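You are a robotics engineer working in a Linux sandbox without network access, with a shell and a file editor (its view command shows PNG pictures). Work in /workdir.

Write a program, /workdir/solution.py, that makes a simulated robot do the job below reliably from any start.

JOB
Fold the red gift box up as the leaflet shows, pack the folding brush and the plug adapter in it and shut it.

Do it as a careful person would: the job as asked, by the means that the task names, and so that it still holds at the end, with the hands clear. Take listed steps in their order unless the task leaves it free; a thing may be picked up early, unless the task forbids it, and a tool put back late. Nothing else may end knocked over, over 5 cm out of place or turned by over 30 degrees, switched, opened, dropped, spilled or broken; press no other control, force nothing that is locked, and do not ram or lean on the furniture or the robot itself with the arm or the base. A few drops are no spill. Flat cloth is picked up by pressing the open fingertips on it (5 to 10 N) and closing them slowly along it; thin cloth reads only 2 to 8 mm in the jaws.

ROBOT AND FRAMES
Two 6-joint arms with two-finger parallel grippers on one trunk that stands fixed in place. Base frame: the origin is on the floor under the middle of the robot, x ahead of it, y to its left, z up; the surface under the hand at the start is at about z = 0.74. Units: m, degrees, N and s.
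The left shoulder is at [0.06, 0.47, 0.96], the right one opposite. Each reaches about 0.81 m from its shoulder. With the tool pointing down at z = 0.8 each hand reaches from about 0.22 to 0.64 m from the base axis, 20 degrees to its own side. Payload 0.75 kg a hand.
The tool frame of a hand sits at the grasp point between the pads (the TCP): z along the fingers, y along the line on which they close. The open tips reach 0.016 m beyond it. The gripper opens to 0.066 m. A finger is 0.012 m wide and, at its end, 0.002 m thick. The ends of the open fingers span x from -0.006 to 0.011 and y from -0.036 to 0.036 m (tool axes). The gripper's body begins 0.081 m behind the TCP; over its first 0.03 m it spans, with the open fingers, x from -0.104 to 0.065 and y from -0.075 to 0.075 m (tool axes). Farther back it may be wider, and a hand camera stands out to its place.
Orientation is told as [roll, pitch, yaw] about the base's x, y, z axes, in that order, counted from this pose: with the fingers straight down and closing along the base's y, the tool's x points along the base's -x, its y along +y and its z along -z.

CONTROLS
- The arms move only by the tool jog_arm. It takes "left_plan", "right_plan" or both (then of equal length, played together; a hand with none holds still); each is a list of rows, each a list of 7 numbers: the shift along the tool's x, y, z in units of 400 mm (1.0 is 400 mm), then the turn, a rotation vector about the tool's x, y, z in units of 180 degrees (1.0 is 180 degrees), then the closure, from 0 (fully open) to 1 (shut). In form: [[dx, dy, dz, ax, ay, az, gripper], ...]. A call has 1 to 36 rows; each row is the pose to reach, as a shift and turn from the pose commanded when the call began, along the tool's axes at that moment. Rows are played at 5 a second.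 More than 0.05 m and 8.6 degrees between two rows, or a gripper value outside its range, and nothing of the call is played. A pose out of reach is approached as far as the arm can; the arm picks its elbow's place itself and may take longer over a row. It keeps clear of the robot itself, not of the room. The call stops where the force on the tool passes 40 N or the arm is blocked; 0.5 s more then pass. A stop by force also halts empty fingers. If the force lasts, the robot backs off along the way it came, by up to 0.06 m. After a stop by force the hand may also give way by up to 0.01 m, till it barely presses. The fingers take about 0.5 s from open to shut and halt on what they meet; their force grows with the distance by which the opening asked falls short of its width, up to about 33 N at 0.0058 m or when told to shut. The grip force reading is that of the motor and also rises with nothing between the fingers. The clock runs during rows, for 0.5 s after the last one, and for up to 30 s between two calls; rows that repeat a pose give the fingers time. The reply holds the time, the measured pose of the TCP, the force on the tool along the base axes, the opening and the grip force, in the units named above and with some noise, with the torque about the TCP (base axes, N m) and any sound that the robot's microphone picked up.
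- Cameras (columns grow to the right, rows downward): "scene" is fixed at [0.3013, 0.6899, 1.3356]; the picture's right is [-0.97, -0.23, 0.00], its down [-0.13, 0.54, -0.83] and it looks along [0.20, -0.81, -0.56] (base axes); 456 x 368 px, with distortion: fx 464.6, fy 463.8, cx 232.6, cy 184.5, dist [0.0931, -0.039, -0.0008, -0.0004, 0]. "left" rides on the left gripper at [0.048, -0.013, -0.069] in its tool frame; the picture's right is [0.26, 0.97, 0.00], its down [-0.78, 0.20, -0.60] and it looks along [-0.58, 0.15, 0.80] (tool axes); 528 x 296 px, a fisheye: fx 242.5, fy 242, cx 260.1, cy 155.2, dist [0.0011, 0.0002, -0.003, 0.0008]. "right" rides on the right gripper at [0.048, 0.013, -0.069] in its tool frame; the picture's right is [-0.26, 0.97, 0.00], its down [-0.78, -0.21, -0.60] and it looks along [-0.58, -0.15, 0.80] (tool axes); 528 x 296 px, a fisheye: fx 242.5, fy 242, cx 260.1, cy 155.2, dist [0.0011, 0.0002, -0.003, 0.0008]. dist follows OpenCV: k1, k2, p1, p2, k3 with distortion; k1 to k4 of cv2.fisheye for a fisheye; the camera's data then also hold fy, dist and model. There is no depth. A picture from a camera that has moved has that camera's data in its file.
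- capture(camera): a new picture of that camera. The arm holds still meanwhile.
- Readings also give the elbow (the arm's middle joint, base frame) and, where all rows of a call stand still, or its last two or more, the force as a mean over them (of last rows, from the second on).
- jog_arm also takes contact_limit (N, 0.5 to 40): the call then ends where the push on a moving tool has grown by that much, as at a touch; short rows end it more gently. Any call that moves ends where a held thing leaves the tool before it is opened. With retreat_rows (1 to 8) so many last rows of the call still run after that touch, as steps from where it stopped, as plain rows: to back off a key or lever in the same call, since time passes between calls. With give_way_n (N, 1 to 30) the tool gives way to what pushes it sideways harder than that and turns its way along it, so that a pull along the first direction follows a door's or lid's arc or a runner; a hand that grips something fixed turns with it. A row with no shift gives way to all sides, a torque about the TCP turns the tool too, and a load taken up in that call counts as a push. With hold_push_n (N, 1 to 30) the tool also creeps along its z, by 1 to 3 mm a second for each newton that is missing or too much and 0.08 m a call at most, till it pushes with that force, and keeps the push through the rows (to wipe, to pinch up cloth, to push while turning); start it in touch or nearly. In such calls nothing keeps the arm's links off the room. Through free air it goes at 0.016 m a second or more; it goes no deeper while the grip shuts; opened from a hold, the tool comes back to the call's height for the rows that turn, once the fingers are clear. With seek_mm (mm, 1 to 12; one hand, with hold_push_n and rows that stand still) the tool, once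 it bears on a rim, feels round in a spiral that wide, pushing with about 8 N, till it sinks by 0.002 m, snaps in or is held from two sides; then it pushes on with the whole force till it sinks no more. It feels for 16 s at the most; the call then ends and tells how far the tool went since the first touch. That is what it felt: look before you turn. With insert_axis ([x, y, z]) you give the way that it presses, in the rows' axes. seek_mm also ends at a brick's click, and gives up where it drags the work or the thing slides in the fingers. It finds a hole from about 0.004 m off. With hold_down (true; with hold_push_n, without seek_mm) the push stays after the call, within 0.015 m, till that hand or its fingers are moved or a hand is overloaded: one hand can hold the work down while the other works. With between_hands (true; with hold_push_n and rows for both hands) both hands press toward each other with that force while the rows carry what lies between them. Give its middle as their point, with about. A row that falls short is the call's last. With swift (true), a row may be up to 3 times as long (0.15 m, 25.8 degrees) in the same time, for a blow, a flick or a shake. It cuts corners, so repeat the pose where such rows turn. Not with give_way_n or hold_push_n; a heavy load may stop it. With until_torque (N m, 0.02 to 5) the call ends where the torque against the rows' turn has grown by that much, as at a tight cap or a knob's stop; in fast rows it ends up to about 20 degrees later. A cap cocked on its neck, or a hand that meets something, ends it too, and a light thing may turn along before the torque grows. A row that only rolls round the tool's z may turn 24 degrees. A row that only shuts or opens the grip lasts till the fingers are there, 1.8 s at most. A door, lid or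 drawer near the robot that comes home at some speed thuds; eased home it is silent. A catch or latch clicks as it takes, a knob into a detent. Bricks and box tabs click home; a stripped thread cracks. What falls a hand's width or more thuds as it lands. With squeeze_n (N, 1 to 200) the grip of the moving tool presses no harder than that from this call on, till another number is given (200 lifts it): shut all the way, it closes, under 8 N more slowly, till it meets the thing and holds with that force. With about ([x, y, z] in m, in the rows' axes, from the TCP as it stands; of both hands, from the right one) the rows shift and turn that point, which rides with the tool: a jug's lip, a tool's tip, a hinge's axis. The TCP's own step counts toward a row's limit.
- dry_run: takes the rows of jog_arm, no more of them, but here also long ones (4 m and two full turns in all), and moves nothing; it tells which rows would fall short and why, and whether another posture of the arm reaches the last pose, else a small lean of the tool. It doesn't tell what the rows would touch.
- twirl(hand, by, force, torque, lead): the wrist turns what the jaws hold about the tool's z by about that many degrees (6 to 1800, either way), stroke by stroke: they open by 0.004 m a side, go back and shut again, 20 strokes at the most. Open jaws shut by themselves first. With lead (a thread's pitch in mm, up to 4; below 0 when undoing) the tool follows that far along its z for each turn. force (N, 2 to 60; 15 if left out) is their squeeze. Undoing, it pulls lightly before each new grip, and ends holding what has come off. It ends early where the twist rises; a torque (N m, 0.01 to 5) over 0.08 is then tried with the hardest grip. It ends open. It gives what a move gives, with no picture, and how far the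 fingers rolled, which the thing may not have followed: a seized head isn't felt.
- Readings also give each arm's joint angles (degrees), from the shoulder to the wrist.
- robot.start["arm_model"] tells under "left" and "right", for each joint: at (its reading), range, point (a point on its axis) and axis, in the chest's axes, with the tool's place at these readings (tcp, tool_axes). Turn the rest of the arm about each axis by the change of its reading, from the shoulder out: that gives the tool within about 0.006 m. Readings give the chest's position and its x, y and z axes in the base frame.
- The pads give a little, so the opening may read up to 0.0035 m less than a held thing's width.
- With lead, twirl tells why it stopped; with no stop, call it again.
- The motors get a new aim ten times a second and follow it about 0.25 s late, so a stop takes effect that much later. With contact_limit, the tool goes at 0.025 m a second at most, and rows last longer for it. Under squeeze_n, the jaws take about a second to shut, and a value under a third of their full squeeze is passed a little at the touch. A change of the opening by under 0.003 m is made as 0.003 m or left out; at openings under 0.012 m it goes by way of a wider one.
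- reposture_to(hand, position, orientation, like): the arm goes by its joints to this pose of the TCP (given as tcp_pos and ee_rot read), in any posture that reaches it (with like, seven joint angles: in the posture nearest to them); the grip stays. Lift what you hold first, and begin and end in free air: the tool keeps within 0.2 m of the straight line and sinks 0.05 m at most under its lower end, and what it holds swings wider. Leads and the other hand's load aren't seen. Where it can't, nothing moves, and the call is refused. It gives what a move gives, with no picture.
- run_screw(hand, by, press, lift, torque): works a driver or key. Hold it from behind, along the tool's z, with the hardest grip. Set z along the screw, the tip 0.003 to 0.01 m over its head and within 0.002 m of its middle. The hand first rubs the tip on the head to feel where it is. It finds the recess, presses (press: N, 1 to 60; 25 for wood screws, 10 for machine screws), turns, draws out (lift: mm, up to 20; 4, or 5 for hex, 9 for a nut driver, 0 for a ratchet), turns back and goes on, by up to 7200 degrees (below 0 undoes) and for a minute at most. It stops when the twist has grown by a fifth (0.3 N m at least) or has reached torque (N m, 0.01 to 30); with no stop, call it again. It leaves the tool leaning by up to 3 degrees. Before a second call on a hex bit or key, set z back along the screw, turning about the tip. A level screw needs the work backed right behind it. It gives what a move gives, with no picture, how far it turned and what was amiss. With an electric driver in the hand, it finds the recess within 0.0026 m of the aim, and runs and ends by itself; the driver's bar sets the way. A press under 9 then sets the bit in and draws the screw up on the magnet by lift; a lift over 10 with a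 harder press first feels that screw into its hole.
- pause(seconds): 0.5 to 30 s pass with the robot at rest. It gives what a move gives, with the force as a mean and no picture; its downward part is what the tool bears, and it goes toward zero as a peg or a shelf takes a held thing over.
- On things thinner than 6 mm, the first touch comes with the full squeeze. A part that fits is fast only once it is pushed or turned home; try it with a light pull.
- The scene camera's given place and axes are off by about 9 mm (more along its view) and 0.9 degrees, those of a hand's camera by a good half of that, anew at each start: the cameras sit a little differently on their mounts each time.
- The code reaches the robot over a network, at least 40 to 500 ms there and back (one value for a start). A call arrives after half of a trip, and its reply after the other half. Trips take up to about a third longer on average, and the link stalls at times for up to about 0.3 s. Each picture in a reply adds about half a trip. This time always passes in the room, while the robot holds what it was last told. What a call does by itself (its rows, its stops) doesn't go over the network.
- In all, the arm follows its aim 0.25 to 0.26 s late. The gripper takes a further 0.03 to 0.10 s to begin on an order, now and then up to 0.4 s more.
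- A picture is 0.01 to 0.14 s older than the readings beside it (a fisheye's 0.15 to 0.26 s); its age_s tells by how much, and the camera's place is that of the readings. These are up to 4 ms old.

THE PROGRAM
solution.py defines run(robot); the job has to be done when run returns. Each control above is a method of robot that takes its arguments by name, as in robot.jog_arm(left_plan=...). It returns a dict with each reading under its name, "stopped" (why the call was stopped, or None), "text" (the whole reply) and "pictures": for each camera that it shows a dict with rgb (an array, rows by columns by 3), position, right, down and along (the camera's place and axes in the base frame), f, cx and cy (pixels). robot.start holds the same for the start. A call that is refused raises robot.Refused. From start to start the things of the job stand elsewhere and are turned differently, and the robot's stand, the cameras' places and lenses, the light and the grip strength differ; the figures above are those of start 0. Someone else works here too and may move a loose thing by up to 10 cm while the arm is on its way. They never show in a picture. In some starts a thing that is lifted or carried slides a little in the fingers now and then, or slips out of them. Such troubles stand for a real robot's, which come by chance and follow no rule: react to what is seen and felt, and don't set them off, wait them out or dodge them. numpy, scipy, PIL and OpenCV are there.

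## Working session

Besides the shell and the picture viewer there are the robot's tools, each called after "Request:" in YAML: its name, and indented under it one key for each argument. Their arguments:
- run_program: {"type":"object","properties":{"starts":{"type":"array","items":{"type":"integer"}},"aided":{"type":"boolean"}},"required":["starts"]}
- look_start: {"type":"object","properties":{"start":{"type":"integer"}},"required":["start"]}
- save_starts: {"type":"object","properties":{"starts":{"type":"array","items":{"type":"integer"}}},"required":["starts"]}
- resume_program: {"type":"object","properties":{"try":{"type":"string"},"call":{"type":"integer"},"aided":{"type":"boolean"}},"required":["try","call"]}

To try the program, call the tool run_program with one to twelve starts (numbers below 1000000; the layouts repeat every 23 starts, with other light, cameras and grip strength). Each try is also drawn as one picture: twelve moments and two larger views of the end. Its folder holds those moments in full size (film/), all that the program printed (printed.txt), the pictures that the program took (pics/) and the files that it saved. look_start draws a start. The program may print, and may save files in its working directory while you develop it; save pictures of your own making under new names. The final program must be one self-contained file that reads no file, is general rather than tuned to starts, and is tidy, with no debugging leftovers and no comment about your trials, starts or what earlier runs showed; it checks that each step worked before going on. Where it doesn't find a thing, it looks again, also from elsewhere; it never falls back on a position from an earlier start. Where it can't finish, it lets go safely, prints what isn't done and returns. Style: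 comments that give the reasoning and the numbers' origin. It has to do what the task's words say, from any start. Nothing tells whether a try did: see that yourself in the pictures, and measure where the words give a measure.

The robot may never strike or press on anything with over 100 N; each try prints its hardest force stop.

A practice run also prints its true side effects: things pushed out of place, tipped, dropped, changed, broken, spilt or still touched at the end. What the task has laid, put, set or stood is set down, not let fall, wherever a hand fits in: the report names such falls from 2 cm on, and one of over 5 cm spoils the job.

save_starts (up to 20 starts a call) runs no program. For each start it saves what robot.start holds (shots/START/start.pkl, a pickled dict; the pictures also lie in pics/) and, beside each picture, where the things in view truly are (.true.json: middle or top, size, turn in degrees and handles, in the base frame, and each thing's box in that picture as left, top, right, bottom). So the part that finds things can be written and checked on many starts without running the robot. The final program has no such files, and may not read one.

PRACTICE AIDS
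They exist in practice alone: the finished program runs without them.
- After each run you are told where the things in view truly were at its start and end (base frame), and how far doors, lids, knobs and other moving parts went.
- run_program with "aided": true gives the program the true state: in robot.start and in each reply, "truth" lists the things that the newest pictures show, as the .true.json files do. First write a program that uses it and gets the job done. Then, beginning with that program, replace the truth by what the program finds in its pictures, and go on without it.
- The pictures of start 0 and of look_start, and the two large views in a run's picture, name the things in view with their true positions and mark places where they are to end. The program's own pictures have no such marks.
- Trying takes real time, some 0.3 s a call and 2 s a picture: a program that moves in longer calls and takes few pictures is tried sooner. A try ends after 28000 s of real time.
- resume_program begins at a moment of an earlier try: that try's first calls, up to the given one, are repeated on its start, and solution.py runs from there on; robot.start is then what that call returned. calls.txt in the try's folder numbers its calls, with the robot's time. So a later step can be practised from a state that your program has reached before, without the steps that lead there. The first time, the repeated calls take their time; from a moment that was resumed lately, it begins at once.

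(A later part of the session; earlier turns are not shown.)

Request:
run_program:
  starts: [39,1,2,8,26,33]
  aided: true

```text
start 39: the program ran to its end; ended at 1402 s after 793 calls; force stops 0; side effects: none; picture: runs/106_start39/film.png
truly, at the start (base frame, m): red gift box middle [0.324, -0.165, 0.741], turned -3.0 degrees; folding brush middle [0.603, 0.085, 0.75], turned 20.0 degrees; red gift box inside top [0.324, -0.164, 0.743], turned -3.0 degrees; plug adapter middle [0.551, -0.192, 0.751], turned -168.0 degrees; lamp lens middle [0.437, 0.635, 0.753], turned -90.0 degrees; heat dial middle [0.437, 0.696, 0.748], turned -50.0 degrees; small roller middle [0.437, 0.759, 0.771], turned -90.0 degrees; medium roller middle [0.509, 0.634, 0.771], turned -90.0 degrees; small roller middle [0.509, 0.696, 0.771], turned -90.0 degrees; medium roller middle [0.509, 0.759, 0.771], turned -90.0 degrees; air baffle middle [0.47, 0.535, 0.752], turned -90.0 degrees; red gift box right front ear middle [0.439, -0.263, 0.741], turned to -0.0 degrees (shut 90.0, open 0.0); red gift box front wall middle [0.319, -0.26, 0.741], turned to -0.0 degrees (shut 90.0, open 0.0); red gift box right side middle [0.444, -0.171, 0.741], turned to -0.0 degrees (shut 90.0, open 0.0); large roller middle [0.581, 0.634, 0.771], turned -90.0 degrees; red gift box wall top middle [0.318, -0.292, 0.741], turned to -0.0 degrees (shut 90.0, open 0.0)
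truly, at the end (base frame, m): red gift box right back ear middle [0.332, 0.121, 0.77], turned to 89.5 degrees (shut 90.0, open 0.0); red gift box left lid wing middle [0.368, -0.036, 0.777], turned to 88.2 degrees (shut 90.0, open 0.0); red gift box right lid wing middle [0.394, 0.137, 0.777], turned to 88.2 degrees (shut 90.0, open 0.0); red gift box left side middle [0.372, -0.041, 0.77], turned to 89.5 degrees (shut 90.0, open 0.0); red gift box left back ear middle [0.313, -0.002, 0.77], turned to 89.5 degrees (shut 90.0, open 0.0); red gift box lid middle [0.378, 0.051, 0.798], turned to 92.7 degrees (shut 90.0, open 0.0); red gift box right side middle [0.399, 0.141, 0.77], turned to 89.8 degrees (shut 90.0, open 0.0); red gift box back wall middle [0.318, 0.06, 0.77], turned to 87.8 degrees (shut 90.0, open 0.0); red gift box wall top middle [0.448, 0.041, 0.799], turned to 80.5 degrees (shut 90.0, open 0.0); short finger middle [0.465, 0.195, 0.76], turned -90.0 degrees; red gift box inner wall middle [0.444, 0.041, 0.772], turned to 98.7 degrees (shut 90.0, open 0.0); long finger middle [0.465, 0.245, 0.766], turned -90.0 degrees; red gift box front wall middle [0.451, 0.04, 0.77], turned to 89.6 degrees (shut 90.0, open 0.0); long finger middle [0.515, 0.195, 0.766], turned -90.0 degrees; short finger middle [0.515, 0.245, 0.76], turned -90.0 degrees; long finger middle [0.565, 0.195, 0.766], turned -90.0 degrees
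truly, parts that move: red gift box right front ear turns from 90 (shut) to 0 (open) degrees: -0 at the start, -43 to 150.4 on the way, 89.6 at the end; red gift box front wall turns from 90 (shut) to 0 (open) degrees: -0 at the start, -0 to 90.5 on the way, 89.6 at the end; red gift box right side turns from 90 (shut) to 0 (open) degrees: -0 at the start, -0 to 152.8 on the way, 89.8 at the end; red gift box wall top turns from 90 (shut) to 0 (open) degrees: -0 at the start, -0 to 98.4 on the way, 80.5 at the end; red gift box left front ear turns from 90 (shut) to 0 (open) degrees: -0 at the start, -31.1 to 149.1 on the way, 89.6 at the end; red gift box left side turns from 90 (shut) to 0 (open) degrees: -0 at the start, -0 to 149.4 on the way, 89.5 at the end; red gift box inner wall turns from 90 (shut) to 0 (open) degrees: -0 at the start, -0 to 108.5 on the way, 98.7 at the end; red gift box left lid wing turns from 90 (shut) to 0 (open) degrees: 0 at the start, 0 to 124.9 on the way, 88.2 at the end

start 1: the program ran to its end; ended at 1519 s after 808 calls; force stops 0; side effects: none; picture: runs/106_start1/film.png
truly, at the start (base frame, m): red gift box middle [0.361, -0.077, 0.741], turned -28.0 degrees; folding brush middle [0.572, -0.182, 0.75], turned -164.0 degrees; red gift box inside top [0.362, -0.075, 0.743], turned -28.0 degrees; plug adapter middle [0.655, 0.159, 0.751], turned -44.0 degrees; lamp lens middle [0.487, 0.735, 0.753], turned -90.0 degrees; red gift box right front ear middle [0.424, -0.214, 0.741], turned to -0.0 degrees (shut 90.0, open 0.0); red gift box front wall middle [0.316, -0.161, 0.741], turned to -0.0 degrees (shut 90.0, open 0.0); red gift box wall top middle [0.302, -0.189, 0.741], turned to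 -0.0 degrees (shut 90.0, open 0.0); red gift box inner wall middle [0.287, -0.217, 0.741], turned to -0.0 degrees (shut 90.0, open 0.0); heat dial middle [0.487, 0.796, 0.748], turned -50.0 degrees; air baffle middle [0.52, 0.635, 0.752], turned -90.0 degrees; medium roller middle [0.559, 0.734, 0.771], turned -90.0 degrees; small roller middle [0.487, 0.859, 0.771], turned -90.0 degrees; red gift box right side middle [0.467, -0.133, 0.741], turned to -0.0 degrees (shut 90.0, open 0.0); center button middle [0.5, 0.555, 0.749], turned -90.0 degrees; small roller middle [0.559, 0.796, 0.771], turned -90.0 degrees
truly, at the end (base frame, m): red gift box left lid wing middle [0.361, -0.015, 0.776], turned to 88.2 degrees (shut 90.0, open 0.0); red gift box right lid wing middle [0.39, 0.158, 0.776], turned to 88.2 degrees (shut 90.0, open 0.0); red gift box left side middle [0.365, -0.02, 0.77], turned to 89.5 degrees (shut 90.0, open 0.0); red gift box lid middle [0.373, 0.071, 0.797], turned to 93.2 degrees (shut 90.0, open 0.0); red gift box left back ear middle [0.307, 0.019, 0.77], turned to 89.5 degrees (shut 90.0, open 0.0); red gift box back wall middle [0.313, 0.081, 0.77], turned to 87.8 degrees (shut 90.0, open 0.0); red gift box right side middle [0.395, 0.161, 0.77], turned to 89.5 degrees (shut 90.0, open 0.0); red gift box wall top middle [0.443, 0.06, 0.799], turned to 81.0 degrees (shut 90.0, open 0.0); red gift box lid flap middle [0.435, 0.061, 0.772], turned to 86.6 degrees (shut 90.0, open 0.0); red gift box inner wall middle [0.439, 0.061, 0.771], turned to 98.2 degrees (shut 90.0, open 0.0); red gift box front wall middle [0.446, 0.059, 0.77], turned to 89.6 degrees (shut 90.0, open 0.0); short finger middle [0.515, 0.295, 0.76], turned -90.0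 degrees; long finger middle [0.515, 0.345, 0.766], turned -90.0 degrees; long finger middle [0.565, 0.295, 0.766], turned -90.0 degrees; short finger middle [0.565, 0.345, 0.76], turned -90.0 degrees; long finger middle [0.615, 0.295, 0.766], turned -90.0 degrees
truly, parts that move: red gift box right front ear turns from 90 (shut) to 0 (open) degrees: -0 at the start, -34.2 to 151.5 on the way, 89.6 at the end; red gift box front wall turns from 90 (shut) to 0 (open) degrees: -0 at the start, -0 to 90.5 on the way, 89.6 at the end; red gift box wall top turns from 90 (shut) to 0 (open) degrees: -0 at the start, -0.1 to 98.3 on the way, 81 at the end; red gift box inner wall turns from 90 (shut) to 0 (open) degrees: -0 at the start, -0 to 109 on the way, 98.2 at the end; red gift box right side turns from 90 (shut) to 0 (open) degrees: -0 at the start, -0 to 150.4 on the way, 89.5 at the end; red gift box left front ear turns from 90 (shut) to 0 (open) degrees: -0 at the start, -31 to 150.2 on the way, 89.6 at the end; red gift box left side turns from 90 (shut) to 0 (open) degrees: -0 at the start, -0 to 149.5 on the way, 89.5 at the end; red gift box left back ear turns from 90 (shut) to 0 (open) degrees: 0 at the start, -31.4 to 149.2 on the way, 89.5 at the end

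start 2: the program ran to its end; ended at 1335 s after 750 calls; force stops 0; side effects: none; picture: runs/106_start2/film.png
truly, at the start (base frame, m): red gift box middle [0.346, -0.166, 0.741], turned -4.0 degrees; folding brush middle [0.568, -0.027, 0.75], turned -128.0 degrees; red gift box inside top [0.346, -0.165, 0.743], turned -4.0 degrees; plug adapter middle [0.557, -0.259, 0.751], turned 29.0 degrees; lamp lens middle [0.437, 0.635, 0.753], turned -90.0 degrees; medium roller middle [0.509, 0.634, 0.771], turned -90.0 degrees; small roller middle [0.509, 0.696, 0.771], turned -90.0 degrees; heat dial middle [0.437, 0.696, 0.748], turned -50.0 degrees; small roller middle [0.437, 0.759, 0.771], turned -90.0 degrees; air baffle middle [0.47, 0.535, 0.752], turned -90.0 degrees; medium roller middle [0.509, 0.759, 0.771], turned -90.0 degrees; red gift box inner wall middle [0.336, -0.325, 0.741], turned to -0.0 degrees (shut 90.0, open 0.0); large roller middle [0.581, 0.634, 0.771], turned -90.0 degrees; red gift box wall top middle [0.338, -0.293, 0.741], turned to -0.0 degrees (shut 90.0, open 0.0); center button middle [0.45, 0.455, 0.749], turned -90.0 degrees; large roller middle [0.581, 0.696, 0.771], turned -90.0 degrees
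truly, at the end (base frame, m): red gift box left lid wing middle [0.379, -0.035, 0.776], turned to 88.2 degrees (shut 90.0, open 0.0); red gift box right lid wing middle [0.392, 0.14, 0.776], turned to 88.2 degrees (shut 90.0, open 0.0); red gift box left back ear middle [0.322, -0.006, 0.77], turned to 89.5 degrees (shut 90.0, open 0.0); red gift box left side middle [0.384, -0.04, 0.77], turned to 89.4 degrees (shut 90.0, open 0.0); red gift box right side middle [0.397, 0.143, 0.77], turned to 89.7 degrees (shut 90.0, open 0.0); red gift box lid middle [0.383, 0.052, 0.797], turned to 93.2 degrees (shut 90.0, open 0.0); red gift box back wall middle [0.323, 0.057, 0.77], turned to 87.8 degrees (shut 90.0, open 0.0); red gift box wall top middle [0.454, 0.047, 0.799], turned to 80.8 degrees (shut 90.0, open 0.0); short finger middle [0.465, 0.195, 0.76], turned -90.0 degrees; long finger middle [0.465, 0.245, 0.766], turned -90.0 degrees; red gift box inner wall middle [0.45, 0.047, 0.771], turned to 98.4 degrees (shut 90.0, open 0.0); red gift box front wall middle [0.457, 0.047, 0.77], turned to 89.6 degrees (shut 90.0, open 0.0); long finger middle [0.515, 0.195, 0.766], turned -90.0 degrees; short finger middle [0.515, 0.245, 0.76], turned -90.0 degrees; long finger middle [0.565, 0.195, 0.766], turned -90.0 degrees; short finger middle [0.565, 0.245, 0.76], turned -90.0 degrees
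truly, parts that move: red gift box inner wall turns from 90 (shut) to 0 (open) degrees: -0 at the start, -0 to 103 on the way, 98.4 at the end; red gift box wall top turns from 90 (shut) to 0 (open) degrees: -0 at the start, -0 to 98.4 on the way, 80.8 at the end; red gift box left front ear turns from 90 (shut) to 0 (open) degrees: -0 at the start, -31.6 to 149.1 on the way, 89.6 at the end; red gift box front wall turns from 90 (shut) to 0 (open) degrees: -0 at the start, -0 to 90.5 on the way, 89.6 at the end; red gift box left side turns from 90 (shut) to 0 (open) degrees: -0 at the start, -0 to 149.5 on the way, 89.4 at the end; red gift box left back ear turns from 90 (shut) to 0 (open) degrees: 0 at the start, -32 to 148.7 on the way, 89.5 at the end; red gift box right front ear turns from 90 (shut) to 0 (open) degrees: -0 at the start, -25.9 to 150.9 on the way, 89.6 at the end; red gift box back wall turns from 90 (shut) to 0 (open) degrees: -0 at the start, -1.4 to 90.4 on the way, 87.8 at the end

start 8: the program ran to its end; ended at 1773 s after 878 calls; force stops 0; side effects: none; picture: runs/106_start8/film.png
truly, at the start (base frame, m): red gift box middle [0.355, -0.144, 0.741], turned 2.0 degrees; folding brush middle [0.575, -0.019, 0.75], turned 47.0 degrees; red gift box inside top [0.355, -0.142, 0.743], turned 2.0 degrees; plug adapter middle [0.59, -0.214, 0.751], turned -128.0 degrees; red gift box lid middle [0.348, 0.041, 0.741], turned to -0.0 degrees (shut 90.0, open 0.0); red gift box back wall middle [0.352, -0.049, 0.741], turned to -0.0 degrees (shut 90.0, open 0.0); red gift box lid flap middle [0.344, 0.126, 0.741], turned to -0.0 degrees (shut 90.0, open 0.0); red gift box right lid wing middle [0.456, 0.049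, 0.741], turned to 0.0 degrees (shut 90.0, open 0.0); red gift box left lid wing middle [0.24, 0.04, 0.741], turned to 0.0 degrees (shut 90.0, open 0.0); red gift box right back ear middle [0.472, -0.047, 0.741], turned to 0.0 degrees (shut 90.0, open 0.0); red gift box left back ear middle [0.232, -0.056, 0.741], turned to 0.0 degrees (shut 90.0, open 0.0); short finger middle [0.465, 0.195, 0.76], turned -90.0 degrees; red gift box inner wall middle [0.362, -0.302, 0.741], turned to -0.0 degrees (shut 90.0, open 0.0); red gift box wall top middle [0.361, -0.271, 0.741], turned to -0.0 degrees (shut 90.0, open 0.0); red gift box front wall middle [0.359, -0.239, 0.741], turned to -0.0 degrees (shut 90.0, open 0.0); red gift box right side middle [0.475, -0.139, 0.741], turned to -0.0 degrees (shut 90.0, open 0.0)
truly, at the end (base frame, m): red gift box right back ear middle [0.348, 0.123, 0.77], turned to 89.5 degrees (shut 90.0, open 0.0); red gift box left lid wing middle [0.382, -0.035, 0.778], turned to 88.2 degrees (shut 90.0, open 0.0); red gift box left side middle [0.386, -0.039, 0.77], turned to 89.6 degrees (shut 90.0, open 0.0); red gift box left back ear middle [0.328, 0.0, 0.77], turned to 89.5 degrees (shut 90.0, open 0.0); red gift box right lid wing middle [0.411, 0.138, 0.778], turned to 88.1 degrees (shut 90.0, open 0.0); red gift box lid middle [0.393, 0.052, 0.799], turned to 92.0 degrees (shut 90.0, open 0.0); red gift box back wall middle [0.334, 0.062, 0.77], turned to 87.7 degrees (shut 90.0, open 0.0); red gift box right side middle [0.415, 0.142, 0.77], turned to 89.2 degrees (shut 90.0, open 0.0); red gift box wall top middle [0.463, 0.041, 0.799], turned to 80.6 degrees (shut 90.0, open 0.0); short finger middle [0.465, 0.195, 0.76],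 turned -90.0 degrees; long finger middle [0.465, 0.245, 0.766], turned -90.0 degrees; red gift box inner wall middle [0.459, 0.042, 0.772], turned to 98.6 degrees (shut 90.0, open 0.0); red gift box front wall middle [0.466, 0.04, 0.77], turned to 89.6 degrees (shut 90.0, open 0.0); long finger middle [0.515, 0.195, 0.766], turned -90.0 degrees; short finger middle [0.515, 0.245, 0.76], turned -90.0 degrees; long finger middle [0.565, 0.195, 0.766], turned -90.0 degrees
truly, parts that move: red gift box lid turns from 90 (shut) to 0 (open) degrees: -0 at the start, -2.2 to 92 on the way, 92 at the end; red gift box back wall turns from 90 (shut) to 0 (open) degrees: -0 at the start, -1.5 to 90.4 on the way, 87.7 at the end; red gift box lid flap turns from 90 (shut) to 0 (open) degrees: -0 at the start, -5.2 to 128.6 on the way, 87.8 at the end; red gift box right lid wing turns from 90 (shut) to 0 (open) degrees: 0 at the start, 0 to 125.6 on the way, 88.1 at the end; red gift box left lid wing turns from 90 (shut) to 0 (open) degrees: 0 at the start, 0 to 126.8 on the way, 88.2 at the end; red gift box right back ear turns from 90 (shut) to 0 (open) degrees: 0 at the start, -19.7 to 148.1 on the way, 89.5 at the end; red gift box left back ear turns from 90 (shut) to 0 (open) degrees: 0 at the start, -29.1 to 149.5 on the way, 89.5 at the end; red gift box inner wall turns from 90 (shut) to 0 (open) degrees: -0 at the start, -0 to 109.3 on the way, 98.6 at the end

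start 26: the program ran to its end; ended at 1568 s after 837 calls; force stops 0; side effects: none; picture: runs/106_start26/film.png
truly, at the start (base frame, m): red gift box middle [0.337, -0.035, 0.741], turned -11.0 degrees; folding brush middle [0.621, 0.116, 0.75], turned 104.0 degrees; red gift box inside top [0.337, -0.033, 0.743], turned -11.0 degrees; plug adapter middle [0.577, -0.158, 0.751], turned 73.0 degrees; small roller middle [0.487, 0.809, 0.771], turned -90.0 degrees; heat dial middle [0.487, 0.746, 0.748], turned -50.0 degrees; lamp lens middle [0.487, 0.685, 0.753], turned -90.0 degrees; small roller middle [0.559, 0.746, 0.771], turned -90.0 degrees; medium roller middle [0.559, 0.809, 0.771], turned -90.0 degrees; medium roller middle [0.559, 0.684, 0.771], turned -90.0 degrees; pin tub middle [0.477, 0.892, 0.757], turned -90.0 degrees; large roller middle [0.631, 0.746, 0.771], turned -90.0 degrees; small roller middle [0.631, 0.809, 0.771], turned -90.0 degrees; large roller middle [0.631, 0.684, 0.771], turned -90.0 degrees; air baffle middle [0.52, 0.585, 0.752], turned -90.0 degrees; red gift box front wall middle [0.318, -0.129, 0.741], turned to -0.0 degrees (shut 90.0, open 0.0)
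truly, at the end (base frame, m): red gift box left lid wing middle [0.375, -0.036, 0.777], turned to 88.2 degrees (shut 90.0, open 0.0); red gift box left side middle [0.378, -0.041, 0.77], turned to 89.6 degrees (shut 90.0, open 0.0); red gift box left back ear middle [0.322, 0.0, 0.77], turned to 89.5 degrees (shut 90.0, open 0.0); red gift box right lid wing middle [0.409, 0.136, 0.777], turned to 88.1 degrees (shut 90.0, open 0.0); red gift box lid middle [0.389, 0.051, 0.798], turned to 92.3 degrees (shut 90.0, open 0.0); red gift box back wall middle [0.33, 0.062, 0.77], turned to 87.8 degrees (shut 90.0, open 0.0); red gift box right side middle [0.414, 0.139, 0.77], turned to 89.3 degrees (shut 90.0, open 0.0); red gift box wall top middle [0.458, 0.037, 0.799], turned to 82.0 degrees (shut 90.0, open 0.0); red gift box inner wall middle [0.455, 0.038, 0.771], turned to 97.2 degrees (shut 90.0, open 0.0); red gift box front wall middle [0.462, 0.036, 0.77], turned to 89.6 degrees (shut 90.0, open 0.0); short finger middle [0.515, 0.245, 0.76], turned -90.0 degrees; long finger middle [0.515, 0.295, 0.766], turned -90.0 degrees; long finger middle [0.565, 0.245, 0.766], turned -90.0 degrees; short finger middle [0.565, 0.295, 0.76], turned -90.0 degrees; long finger middle [0.615, 0.245, 0.766], turned -90.0 degrees; short finger middle [0.615, 0.295, 0.76], turned -90.0 degrees
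truly, parts that move: red gift box front wall turns from 90 (shut) to 0 (open) degrees: -0 at the start, -1.2 to 90.5 on the way, 89.6 at the end; red gift box left front ear turns from 90 (shut) to 0 (open) degrees: -0 at the start, -30.7 to 149.7 on the way, 89.6 at the end; red gift box wall top turns from 90 (shut) to 0 (open) degrees: -0 at the start, -0.1 to 98.5 on the way, 82 at the end; red gift box inner wall turns from 90 (shut) to 0 (open) degrees: -0 at the start, -0 to 109.3 on the way, 97.2 at the end; red gift box left side turns from 90 (shut) to 0 (open) degrees: -0 at the start, -0 to 149.3 on the way, 89.6 at the end; red gift box left lid wing turns from 90 (shut) to 0 (open) degrees: 0 at the start, 0 to 127.9 on the way, 88.2 at the end; red gift box left back ear turns from 90 (shut) to 0 (open) degrees: 0 at the start, -31 to 149.2 on the way, 89.5 at the end; red gift box lid turns from 90 (shut) to 0 (open) degrees: -0 at the start, -1.4 to 92.3 on the way, 92.3 at the end

start 33: the program ran to its end; ended at 1570 s after 823 calls; force stops 0; side effects: none; picture: runs/106_start33/film.png
truly, at the start (base frame, m): red gift box middle [0.38, -0.289, 0.741], turned -18.0 degrees; folding brush middle [0.582, 0.061, 0.75], turned 111.0 degrees; red gift box inside top [0.38, -0.287, 0.743], turned -18.0 degrees; plug adapter middle [0.607, -0.234, 0.751], turned -154.0 degrees; lamp lens middle [0.437, 0.585, 0.753], turned -90.0 degrees; medium roller middle [0.509, 0.584, 0.771], turned -90.0 degrees; small roller middle [0.509, 0.646, 0.771], turned -90.0 degrees; small roller middle [0.437, 0.709, 0.771], turned -90.0 degrees; heat dial middle [0.437, 0.646, 0.748], turned -50.0 degrees; red gift box wall top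 middle [0.34, -0.409, 0.741], turned to -0.0 degrees (shut 90.0, open 0.0); red gift box front wall middle [0.35, -0.379, 0.741], turned to -0.0 degrees (shut 90.0, open 0.0); red gift box inner wall middle [0.33, -0.439, 0.741], turned to -0.0 degrees (shut 90.0, open 0.0); medium roller middle [0.509, 0.709, 0.771], turned -90.0 degrees; air baffle middle [0.47, 0.485, 0.752], turned -90.0 degrees; large roller middle [0.581, 0.584, 0.771], turned -90.0 degrees; red gift box right front ear middle [0.465, -0.414, 0.741], turned to -0.0 degrees (shut 90.0, open 0.0)
truly, at the end (base frame, m): red gift box right back ear middle [0.324, 0.084, 0.77], turned to 89.5 degrees (shut 90.0, open 0.0); red gift box left lid wing middle [0.365, -0.073, 0.777], turned to 88.2 degrees (shut 90.0, open 0.0); red gift box right lid wing middle [0.386, 0.102, 0.777], turned to 88.2 degrees (shut 90.0, open 0.0); red gift box left back ear middle [0.309, -0.04, 0.77], turned to 89.5 degrees (shut 90.0, open 0.0); red gift box left side middle [0.369, -0.077, 0.77], turned to 89.5 degrees (shut 90.0, open 0.0); red gift box lid middle [0.373, 0.015, 0.798], turned to 92.9 degrees (shut 90.0, open 0.0); red gift box right side middle [0.391, 0.105, 0.77], turned to 89.6 degrees (shut 90.0, open 0.0); red gift box back wall middle [0.313, 0.022, 0.77], turned to 87.8 degrees (shut 90.0, open 0.0); red gift box wall top middle [0.443, 0.006, 0.799], turned to 81.7 degrees (shut 90.0, open 0.0); short finger middle [0.465, 0.145, 0.76], turned -90.0 degrees; long finger middle [0.465, 0.195, 0.766], turned -90.0 degrees; red gift box inner wall middle [0.439, 0.007, 0.771], turned to 97.5 degrees (shut 90.0, open 0.0); red gift box front wall middle [0.446, 0.006, 0.77], turned to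 89.6 degrees (shut 90.0, open 0.0); long finger middle [0.515, 0.145, 0.766], turned -90.0 degrees; short finger middle [0.515, 0.195, 0.76], turned -90.0 degrees; long finger middle [0.565, 0.145, 0.766], turned -90.0 degrees
truly, parts that move: red gift box wall top turns from 90 (shut) to 0 (open) degrees: -0 at the start, -0 to 98.4 on the way, 81.7 at the end; red gift box front wall turns from 90 (shut) to 0 (open) degrees: -0 at the start, -0 to 90.5 on the way, 89.6 at the end; red gift box inner wall turns from 90 (shut) to 0 (open) degrees: -0 at the start, -0 to 109.6 on the way, 97.5 at the end; red gift box right front ear turns from 90 (shut) to 0 (open) degrees: -0 at the start, -39.9 to 150.8 on the way, 89.6 at the end; red gift box left front ear turns from 90 (shut) to 0 (open) degrees: -0 at the start, -33.6 to 150.4 on the way, 89.6 at the end; red gift box left side turns from 90 (shut) to 0 (open) degrees: -0 at the start, -0 to 150 on the way, 89.5 at the end; red gift box left lid wing turns from 90 (shut) to 0 (open) degrees: 0 at the start, 0 to 124.8 on the way, 88.2 at the end; red gift box left back ear turns from 90 (shut) to 0 (open) degrees: 0 at the start, -33.9 to 149.6 on the way, 89.5 at the end
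```

```bash
cd /workdir; for s in 39 1 2 8 26 33; do echo "--- $s"; grep -E "Starting|NOTE|Trouble|Error" runs/106_start$s/dev.txt | grep -v "held thing left\|click" | cut -c1-160; tail -2 runs/106_start$s/dev.txt | cut -c1-200; done; cat src/shut.py
```

```text
--- 39
793 look 0.006 0.006 0.006 (382 49 81.1) back=88 lid=92 flap=90 RW=90 LW=90 | err -3 -1 -0.3 
MARK s12 793 pics 138 wall 618 cpu 51 sim 1402
--- 1
Starting the step over: the plug adapter is not seen where it was.
808 look 0.000 0.000 0.000 (380 69 80.3) back=89 lid=93 flap=90 RW=90 LW=90 | err 0 -1 -0.3 
MARK s12 808 pics 142 wall 665 cpu 50 sim 1518
--- 2
750 look 0.005 0.005 0.005 (387 50 85.5) back=87 lid=93 flap=90 RW=90 LW=90 | err -4 -2 -0.4 RFE-4
MARK s12 750 pics 132 wall 581 cpu 49 sim 1334
--- 8
Starting the step over: the folding brush is not seen where it was.
Starting the step over: the folding brush was not gripped by its sides.
878 look 0.006 0.006 0.006 (403 49 80.2) back=88 lid=92 flap=90 RW=90 LW=90 | err 2 -3 -0.5 RBE-4
MARK s12 878 pics 164 wall 738 cpu 55 sim 1772
--- 26
Starting the step over: the plug adapter is not where it was.
837 look 0.002 0.002 0.002 (394 52 79.2) back=86 lid=93 flap=90 RW=90 LW=90 | err -2 3 0.5 RFE-4
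MARK s12 837 pics 151 wall 685 cpu 53 sim 1568
--- 33
Starting the step over: the folding brush is not where it was.
823 look 0.007 0.007 0.007 (385 14 82.6) back=88 lid=93 flap=90 RW=90 LW=90 | err 6 0 -0.4 RFE-5
MARK s12 823 pics 146 wall 670 cpu 57 sim 1569


# ---------------------------------------------------------------- shutting

def two_tips(one, other, ahead, spin):
    """The hand with its fingertips at two places, pointing as near to `ahead` as they allow."""
    y = unit(one - other) * spin
    z = unit(ahead - y * (ahead @ y))
    return pose(np.transpose([np.cross(y, z), y, z]), (one + other) / 2) @ FINGERTIP


def on_flap(box, x, reach, off=0):
    """A place on the flap's outer face, `reach` mm from its crease."""
    return box.point("flap", x, PANELS["flap"].distance + reach, -off)


def on_lid(box, x, reach, off=0):
    return box.point("lid", x, PANELS["lid"].distance + reach, -off)


def over_corner(box, spin, back, lid, gap=18):
    """The nearly shut fingers astride the outer corner between lid and flap."""
    slope, flap = back + lid - 90, box["flap"] + 5
    roll = np.clip(slope + flap / 2, 40, 80)
    reach = min(20 + max(0, flap - 60) / 6, gap * np.sin(np.radians(roll - slope)) / np.sin(np.radians(flap)))
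    tip = on_flap(box.but(back=back, lid=lid, flap=flap), 0, reach)
    return straddle(pose(p=tip) @ turn(2, 90), roll - 90, gap, spin)


def crease_lid(bench, _):
    """Bend the lid's crease a little, so that it and not the back wall gives when the lid is shut.

    One hand clamps the front wall. The other leads the lid's end round, which keeps the box from tipping.
    With a bend much over 35 degrees the back wall would lag behind, and the wings would come down on the ears.
    """
    box = bench.box
    keys = [(box["back"] - 10, 0), (65, 0), (88, 0), (90, 18), (90, 30 + 4 * bench.failures), (45, 14)]

    def path(spin, keys):
        return np.array([over_corner(box, spin, *key) for key in keys])

    # Leaning out by 42 degrees, the clamp stays clear of the flap.
    clamps = [straddle(move(0, -63, 50) @ turn(2, -90), -42, 24, spin, -12) for spin in SPINS]
    arm, spin, hold = bench.station([Way(spin, path(spin, keys), 18) for spin in SPINS],
                                    [Way(None, np.array([T @ move(0, 0, -35), T]), 26) for T in clamps])
    holder = bench.other(arm)
    bench.approach(holder, hold.poses[0], 36)
    bench.work(holder, hold.poses[1])
    if bench.grip(holder, holder.goal, 8, push=1) < 5:
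        raise Trouble("the front wall was missed")
    bench.approach(arm, path(spin, keys)[0], 18)
    bench.expect(back=45, lid=17)
    bench.work(arm, *path(spin, steps(keys[:4], 6)))
    bench.work(arm, *path(spin, steps(keys[3:5], 6)), hold=SET)
    bench.work(arm, *path(spin, steps(keys[4:], 10)))
    bench.leave(arm)
    bench.park(arm)
    bench.release(holder, 44)
    bench.leave(holder)


def at_wing(box, side, back, lid, out, up=0, gap=64):
    """One fingertip on the flap's back, `up` mm off it; the other on a wing's back, `out` mm off upright."""
    box = box.but(back=back, lid=lid)
    upper, across = on_flap(box, side * 47.5, 8, up), (86 + out - 47.5) / 1000
    toward = unit((on_lid(box, 0, 88, -37.5) - upper) * (0, 1, 1))
    lower = upper + side * across * X + toward * np.sqrt((gap / 1000) ** 2 - across ** 2)
    return two_tips(upper, lower, np.array([-0.97 * side, 0.26, -0.8]), -side)


def at_back(box, lid, up=0, gap=60):
    """One fingertip keeps the lid from rising past that angle; the other backs the box against the tucking."""
    upper = on_lid(box.but(back=90, lid=lid), -35, 53)
    behind = 0.0665 - upper[1]
    lower = upper + (0, behind, -np.sqrt((gap / 1000) ** 2 - behind ** 2))
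    ahead = 0.94 * np.cross(unit(lower - upper), X) + 0.34 * X
    return move(0, up / 2, up) @ two_tips(upper, lower, ahead, -1) @ move(0, 0, -1.5)


def at_flap(box, lid, flap, over, reach, off=0, gap=62):
    """One fingertip on the flap's back and the other `over` mm above the lid."""
    box = box.but(back=90, lid=lid, flap=flap)
    lower, frame = on_flap(box, 20, reach, off), box.frames()["lid"]
    rise = np.clip((apply(inv(frame), lower)[2] * 1000 + over) / gap, -1, 1)
    upper = lower - gap / 1000 * (rise * frame[:3, 2] + np.sqrt(1 - rise ** 2) * frame[:3, 1])
    ahead = 0.88 * np.cross(unit(upper - lower), X) - 0.47 * X
    return move(0, 0, 2.8) @ two_tips(upper, lower, ahead, 1)


# Back wall, lid and the wings' play: the wings are pressed in before they reach the sides,
# and let go once they are between them.
WINGS_IN = [(60, 27, 22), (70, 35, 22), (70, 35, 0), (78, 45, 0), (86, 54, 0), (89, 60, 0), (90, 63, 5), (90, 63, 22)]
# Lid, flap, the upper finger's height and the lower one's place: the flap is bent well
# under, so that its edge passes behind the front wall as the lid comes down.
FLAP_IN = [(60, 70, 15, 33), (60, 95, 5, 33), (60, 117, 2, 33), (63, 117, 0, 33), (66, 114, 0, 33), (71, 106, 0, 28)]


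def tuck_lid(bench, _):
    """Both hands bring the lid over with its wings pressed in; then one holds it and one tucks the flap."""
    box = bench.box
    wings_in = box["back"] > 72 and box["lid"] > 42
    keys = WINGS_IN[-1:] if wings_in else [(box["back"] - 10, box["lid"], 22), (box["back"], box["lid"], 22), *WINGS_IN]
    flap_keys = [(60, min(box["flap"], 60), 25, 33), *FLAP_IN]

    def cup(side, keys, up=0):
        return np.array([at_wing(box, side, *key, up) for key in keys])

    tucking = [at_flap(box, *flap_keys[0], off=5), *(at_flap(box, *key) for key in flap_keys)]
    backing = [at_back(box, 62, 30), at_back(box, 62), at_back(box, 86)]
    tucker = bench.station([Way(None, np.array([*cup(1, keys), *cup(1, keys[-1:], 25), *tucking]), 64, slice(0))],
                           [Way(None, np.array([*cup(-1, keys), *cup(-1, keys[-1:], 25), *backing]), 64)])[0]
    backer = bench.other(tucker)
    if not wings_in:
        bench.approach(tucker, cup(1, keys)[0], 64)
        bench.approach(backer, cup(-1, keys)[0], 64)
        bench.expect(back=90, lid=63, **dict.fromkeys(WINGS, 90))
        for k in range(len(keys) - 1):
            bench.together([(arm, arm.ik(bench.box.pose @ cup(side, steps(keys[k:k + 2], 7))), None, 0.0)
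                            for side, arm in ((1, tucker), (-1, backer))], hold=1)
        bench.work(backer, *cup(-1, keys[-1:], 25))
    bench.approach(backer, backing[0], 60)
    bench.expect(back=90, lid=63)
    bench.work(backer, backing[1], step=0.005, hold=1)
    if not wings_in:
        bench.work(tucker, *cup(1, keys[-1:], 25))
    bench.approach(tucker, tucking[0], 62)
    bench.expect(lid=84, flap=92)
    inward = bench.box.pose[:3, 1]
    for start, end in zip(flap_keys, flap_keys[1:]):
        push = 2 * inward * (end[1] > 80) - 3 * Z * (end[2] < 1)
        bench.work(tucker, *(at_flap(box, *key) for key in steps([start, end], 5)), push=push, hold=1)
    # The flap's edge is only 10 mm down yet: the lid would spring up with the finger that leaves it.
    bench.work(backer, at_back(box, 73), step=0.003, push=2, hold=1)
    away = pose(p=0.01 * (Z - inward)) @ tucker.goal
    bench.go(tucker, away, move(0, 0, 25) @ away, step=0.005)
    bench.leave(tucker)
    bench.work(backer, *(at_back(box, lid) for lid in np.linspace(75, 86, 6)), push=3, hold=3)
    bench.leave(backer, bench.box.pose @ at_back(box, 86, 45))


def press_lid(bench, _):
    """Push the lid level with shut fingertips near its front edge."""
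    box = bench.box

    def at(heading, lid):
        return pressing(1000 * on_lid(box.but(lid=lid), 0, 108), heading, 20, 0, 0)

    start, level = box["lid"] - 12, 180.5 - box["back"]
    arm, heading, _ = bench.station([Way(heading, np.array([at(heading, start), at(heading, level)]), 0)
                                     for heading in range(0, 360, 30)])
    bench.approach(arm, at(heading, start), 0)
    bench.expect(lid=level, flap=90)
    bench.work(arm, *(at(heading, lid) for lid in np.linspace(start, level, 14)), push=1 + bench.failures, hold=SET)
    bench.leave(arm)
```

View /workdir/runs/106_start8/film.png

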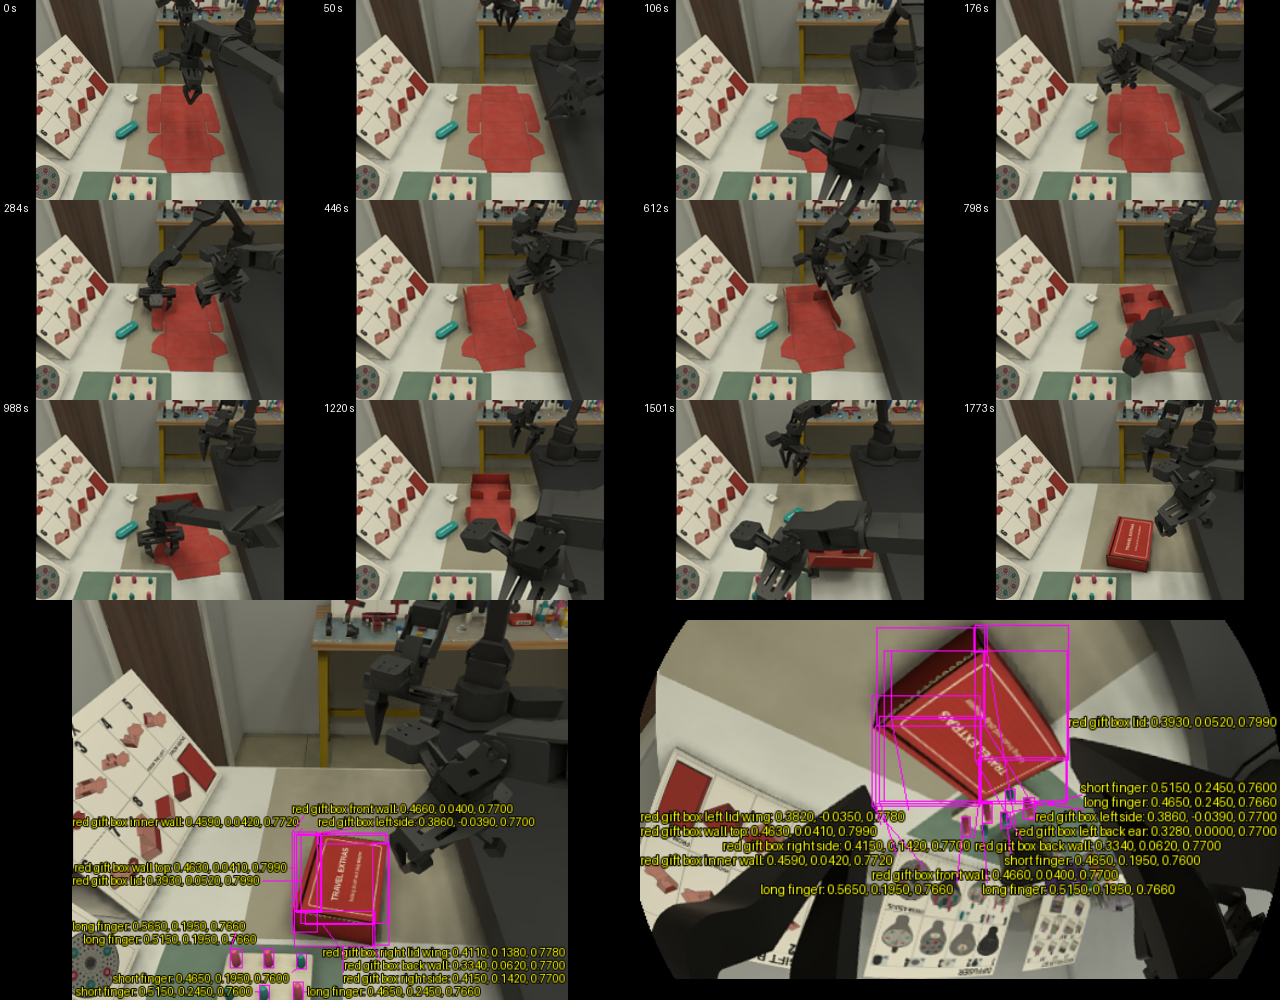

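```bash
cd /workdir; for s in 1 8 26 33; do echo "--- $s"; sed -n '/^== 8/,/^== 9/p' runs/106_start$s/dev.txt | grep -E "find|Starting|grip|station|shifted" | sed 's/ back.*//' | cut -c1-130; done
```

```text
--- 1
   find fold 0.77 [ 569.7 -183.9]
623 station R 
   find fold 0.93 [ 569.3 -182.9]
629   grip r off 0,-3,-3 tips 275.2,-71.1,0.9 296.7,-102.9,1.0 F -6,-7,2 gap 38.4 (328 -9 -19.4)
   find fold 0.35 [346.2  32.6]
   find fold 0.73 [343.   23.5]
   find plug 0.70 [648.5 149.5]
   find plug 0.47 [604.6 276. ]
Starting the step over: the plug adapter is not seen where it was.
   find plug 0.73 [673.2 243.1]
   find plug 0.78 [673.6 241.6]
   find plug 0.72 [648.5 205.5]
   find plug 0.67 [648.6 207.7]
680   grip l off -0,1,-4 tips 214.2,321.9,3.5 248.3,303.2,11.3 F 2,-0,3 gap 39.6 (328 -9 -19.3)
   find plug 0.76 [596.8 205.5]
688 station L 
   find plug 0.76 [595.9 207.1]
694   grip l off -1,-1,-3 tips 162.5,299.2,1.7 197.0,284.3,5.6 F -8,0,2 gap 37.8 (328 -9 -19.5)
   find fold 0.80 [342.7  22.1]
   find plug 0.77 [292.7 -16.4]
--- 8
   find fold 0.82 [572.5 -25.6]
   find fold 0.35 [578.5 -30.1]
Starting the step over: the folding brush is not seen where it was.
   find fold 0.83 [573.  -25.1]
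   find fold 0.91 [572.  -26.1]
692   grip r off 2,2,2 tips 238.0,-20.3,9.2 265.8,-46.8,9.3 F -0,-0,2 gap 38.4 (324 11 0.2)
   find fold 0.84 [526.5 -41.6]
698 station R 
   find fold 0.00 [0. 0.]
703   grip r off -1,-3,-5 tips 202.5,-54.9,1.0 202.5,-54.9,1.0 F -3,-3,1 gap 0.0 (324 11 0.3)
Starting the step over: the folding brush was not gripped by its sides.
   find fold 0.24 [496.8 -85. ]
   find fold 0.25 [ 487.7 -116.1]
   find fold 0.58 [ 473.5 -109.8]
740 station R 
   find fold 0.85 [ 473.8 -110.4]
746   grip r off -1,-0,-2 tips 134.7,-108.1,2.8 162.6,-134.2,2.7 F 1,1,4 gap 38.2 (324 11 0.3)
   find fold 0.58 [332.7  47.1]
   find plug 0.74 [ 581.1 -214.1]
763 station R 
   find plug 0.78 [ 581.9 -213. ]
769   grip r off -1,-1,-3 tips 267.9,-211.7,0.6 244.5,-240.4,0.7 F 1,1,3 gap 37.0 (324 11 0.3)
   find fold 0.62 [329.1  46.6]
   find plug 0.84 [295.7  -3.5]
--- 26
   find fold 0.79 [615.  121.2]
   find fold 0.51 [618.2 119.7]
654   grip l off -1,1,-2 tips 176.7,278.2,5.5 202.7,307.6,9.3 F -9,-0,3 gap 39.4 (305 -34 -31.0)
   find fold 0.82 [599.8 147. ]
660 station L 
   find fold 0.88 [601.  147.8]
666   grip l off -3,-0,-4 tips 166.5,324.8,1.6 150.0,289.7,2.0 F -12,-1,2 gap 38.7 (305 -34 -31.0)
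   find fold 0.75 [328.6  -0.3]
   find plug 0.74 [ 584.6 -156.8]
683 station R 
   find plug 0.74 [ 614.4 -115.9]
Starting the step over: the plug adapter is not where it was.
   find plug 0.74 [ 615.1 -116.1]
   find plug 0.70 [ 615.4 -115.7]
701   grip r off -0,1,-2 tips 313.3,72.9,6.0 305.4,110.9,13.9 F 2,4,2 gap 39.6 (305 -34 -31.2)
   find plug 0.72 [ 578.1 -150.9]
707 station R 
   find plug 0.81 [ 578.4 -149.3]
713   grip r off -1,-1,-2 tips 296.1,24.2,2.8 290.4,60.8,2.7 F -1,-3,3 gap 37.1 (305 -34 -31.2)
   find fold 0.30 [328.2  -1. ]
   find fold 0.48 [328.   0.]
   find plug 0.83 [271.5 -28.9]
--- 33
   find fold 0.77 [585.3  58.9]
   find fold 0.46 [589.5  61.9]
663   grip l off 1,0,-1 tips 308.7,51.0,10.6 270.6,40.3,6.8 F -8,5,2 gap 39.7 (301 16 -0.2)
   find fold 0.86 [515.5  32.6]
669 station L 
   find fold 0.94 [467.5  38.7]
Starting the step over: the folding brush is not where it was.
   find fold 0.88 [465.3  39.5]
681 station L 
   find fold 0.86 [467.7  39.1]
687   grip l off -1,0,-2 tips 179.1,38.4,2.0 152.8,10.1,2.1 F 1,-1,3 gap 38.6 (301 16 -0.3)
   find fold 0.72 [302.9  54.5]
   find plug 0.71 [ 606.4 -228.1]
704 station R 
   find plug 0.63 [ 605.7 -227.9]
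710   grip r off -0,-1,-2 tips 322.3,-234.4,6.9 288.4,-251.1,3.0 F 1,1,4 gap 38.0 (301 16 -0.3)
   find fold 0.63 [301.5  56. ]
   find plug 0.38 [274.6  62. ]
   find plug 0.78 [277.5   3. ]
```

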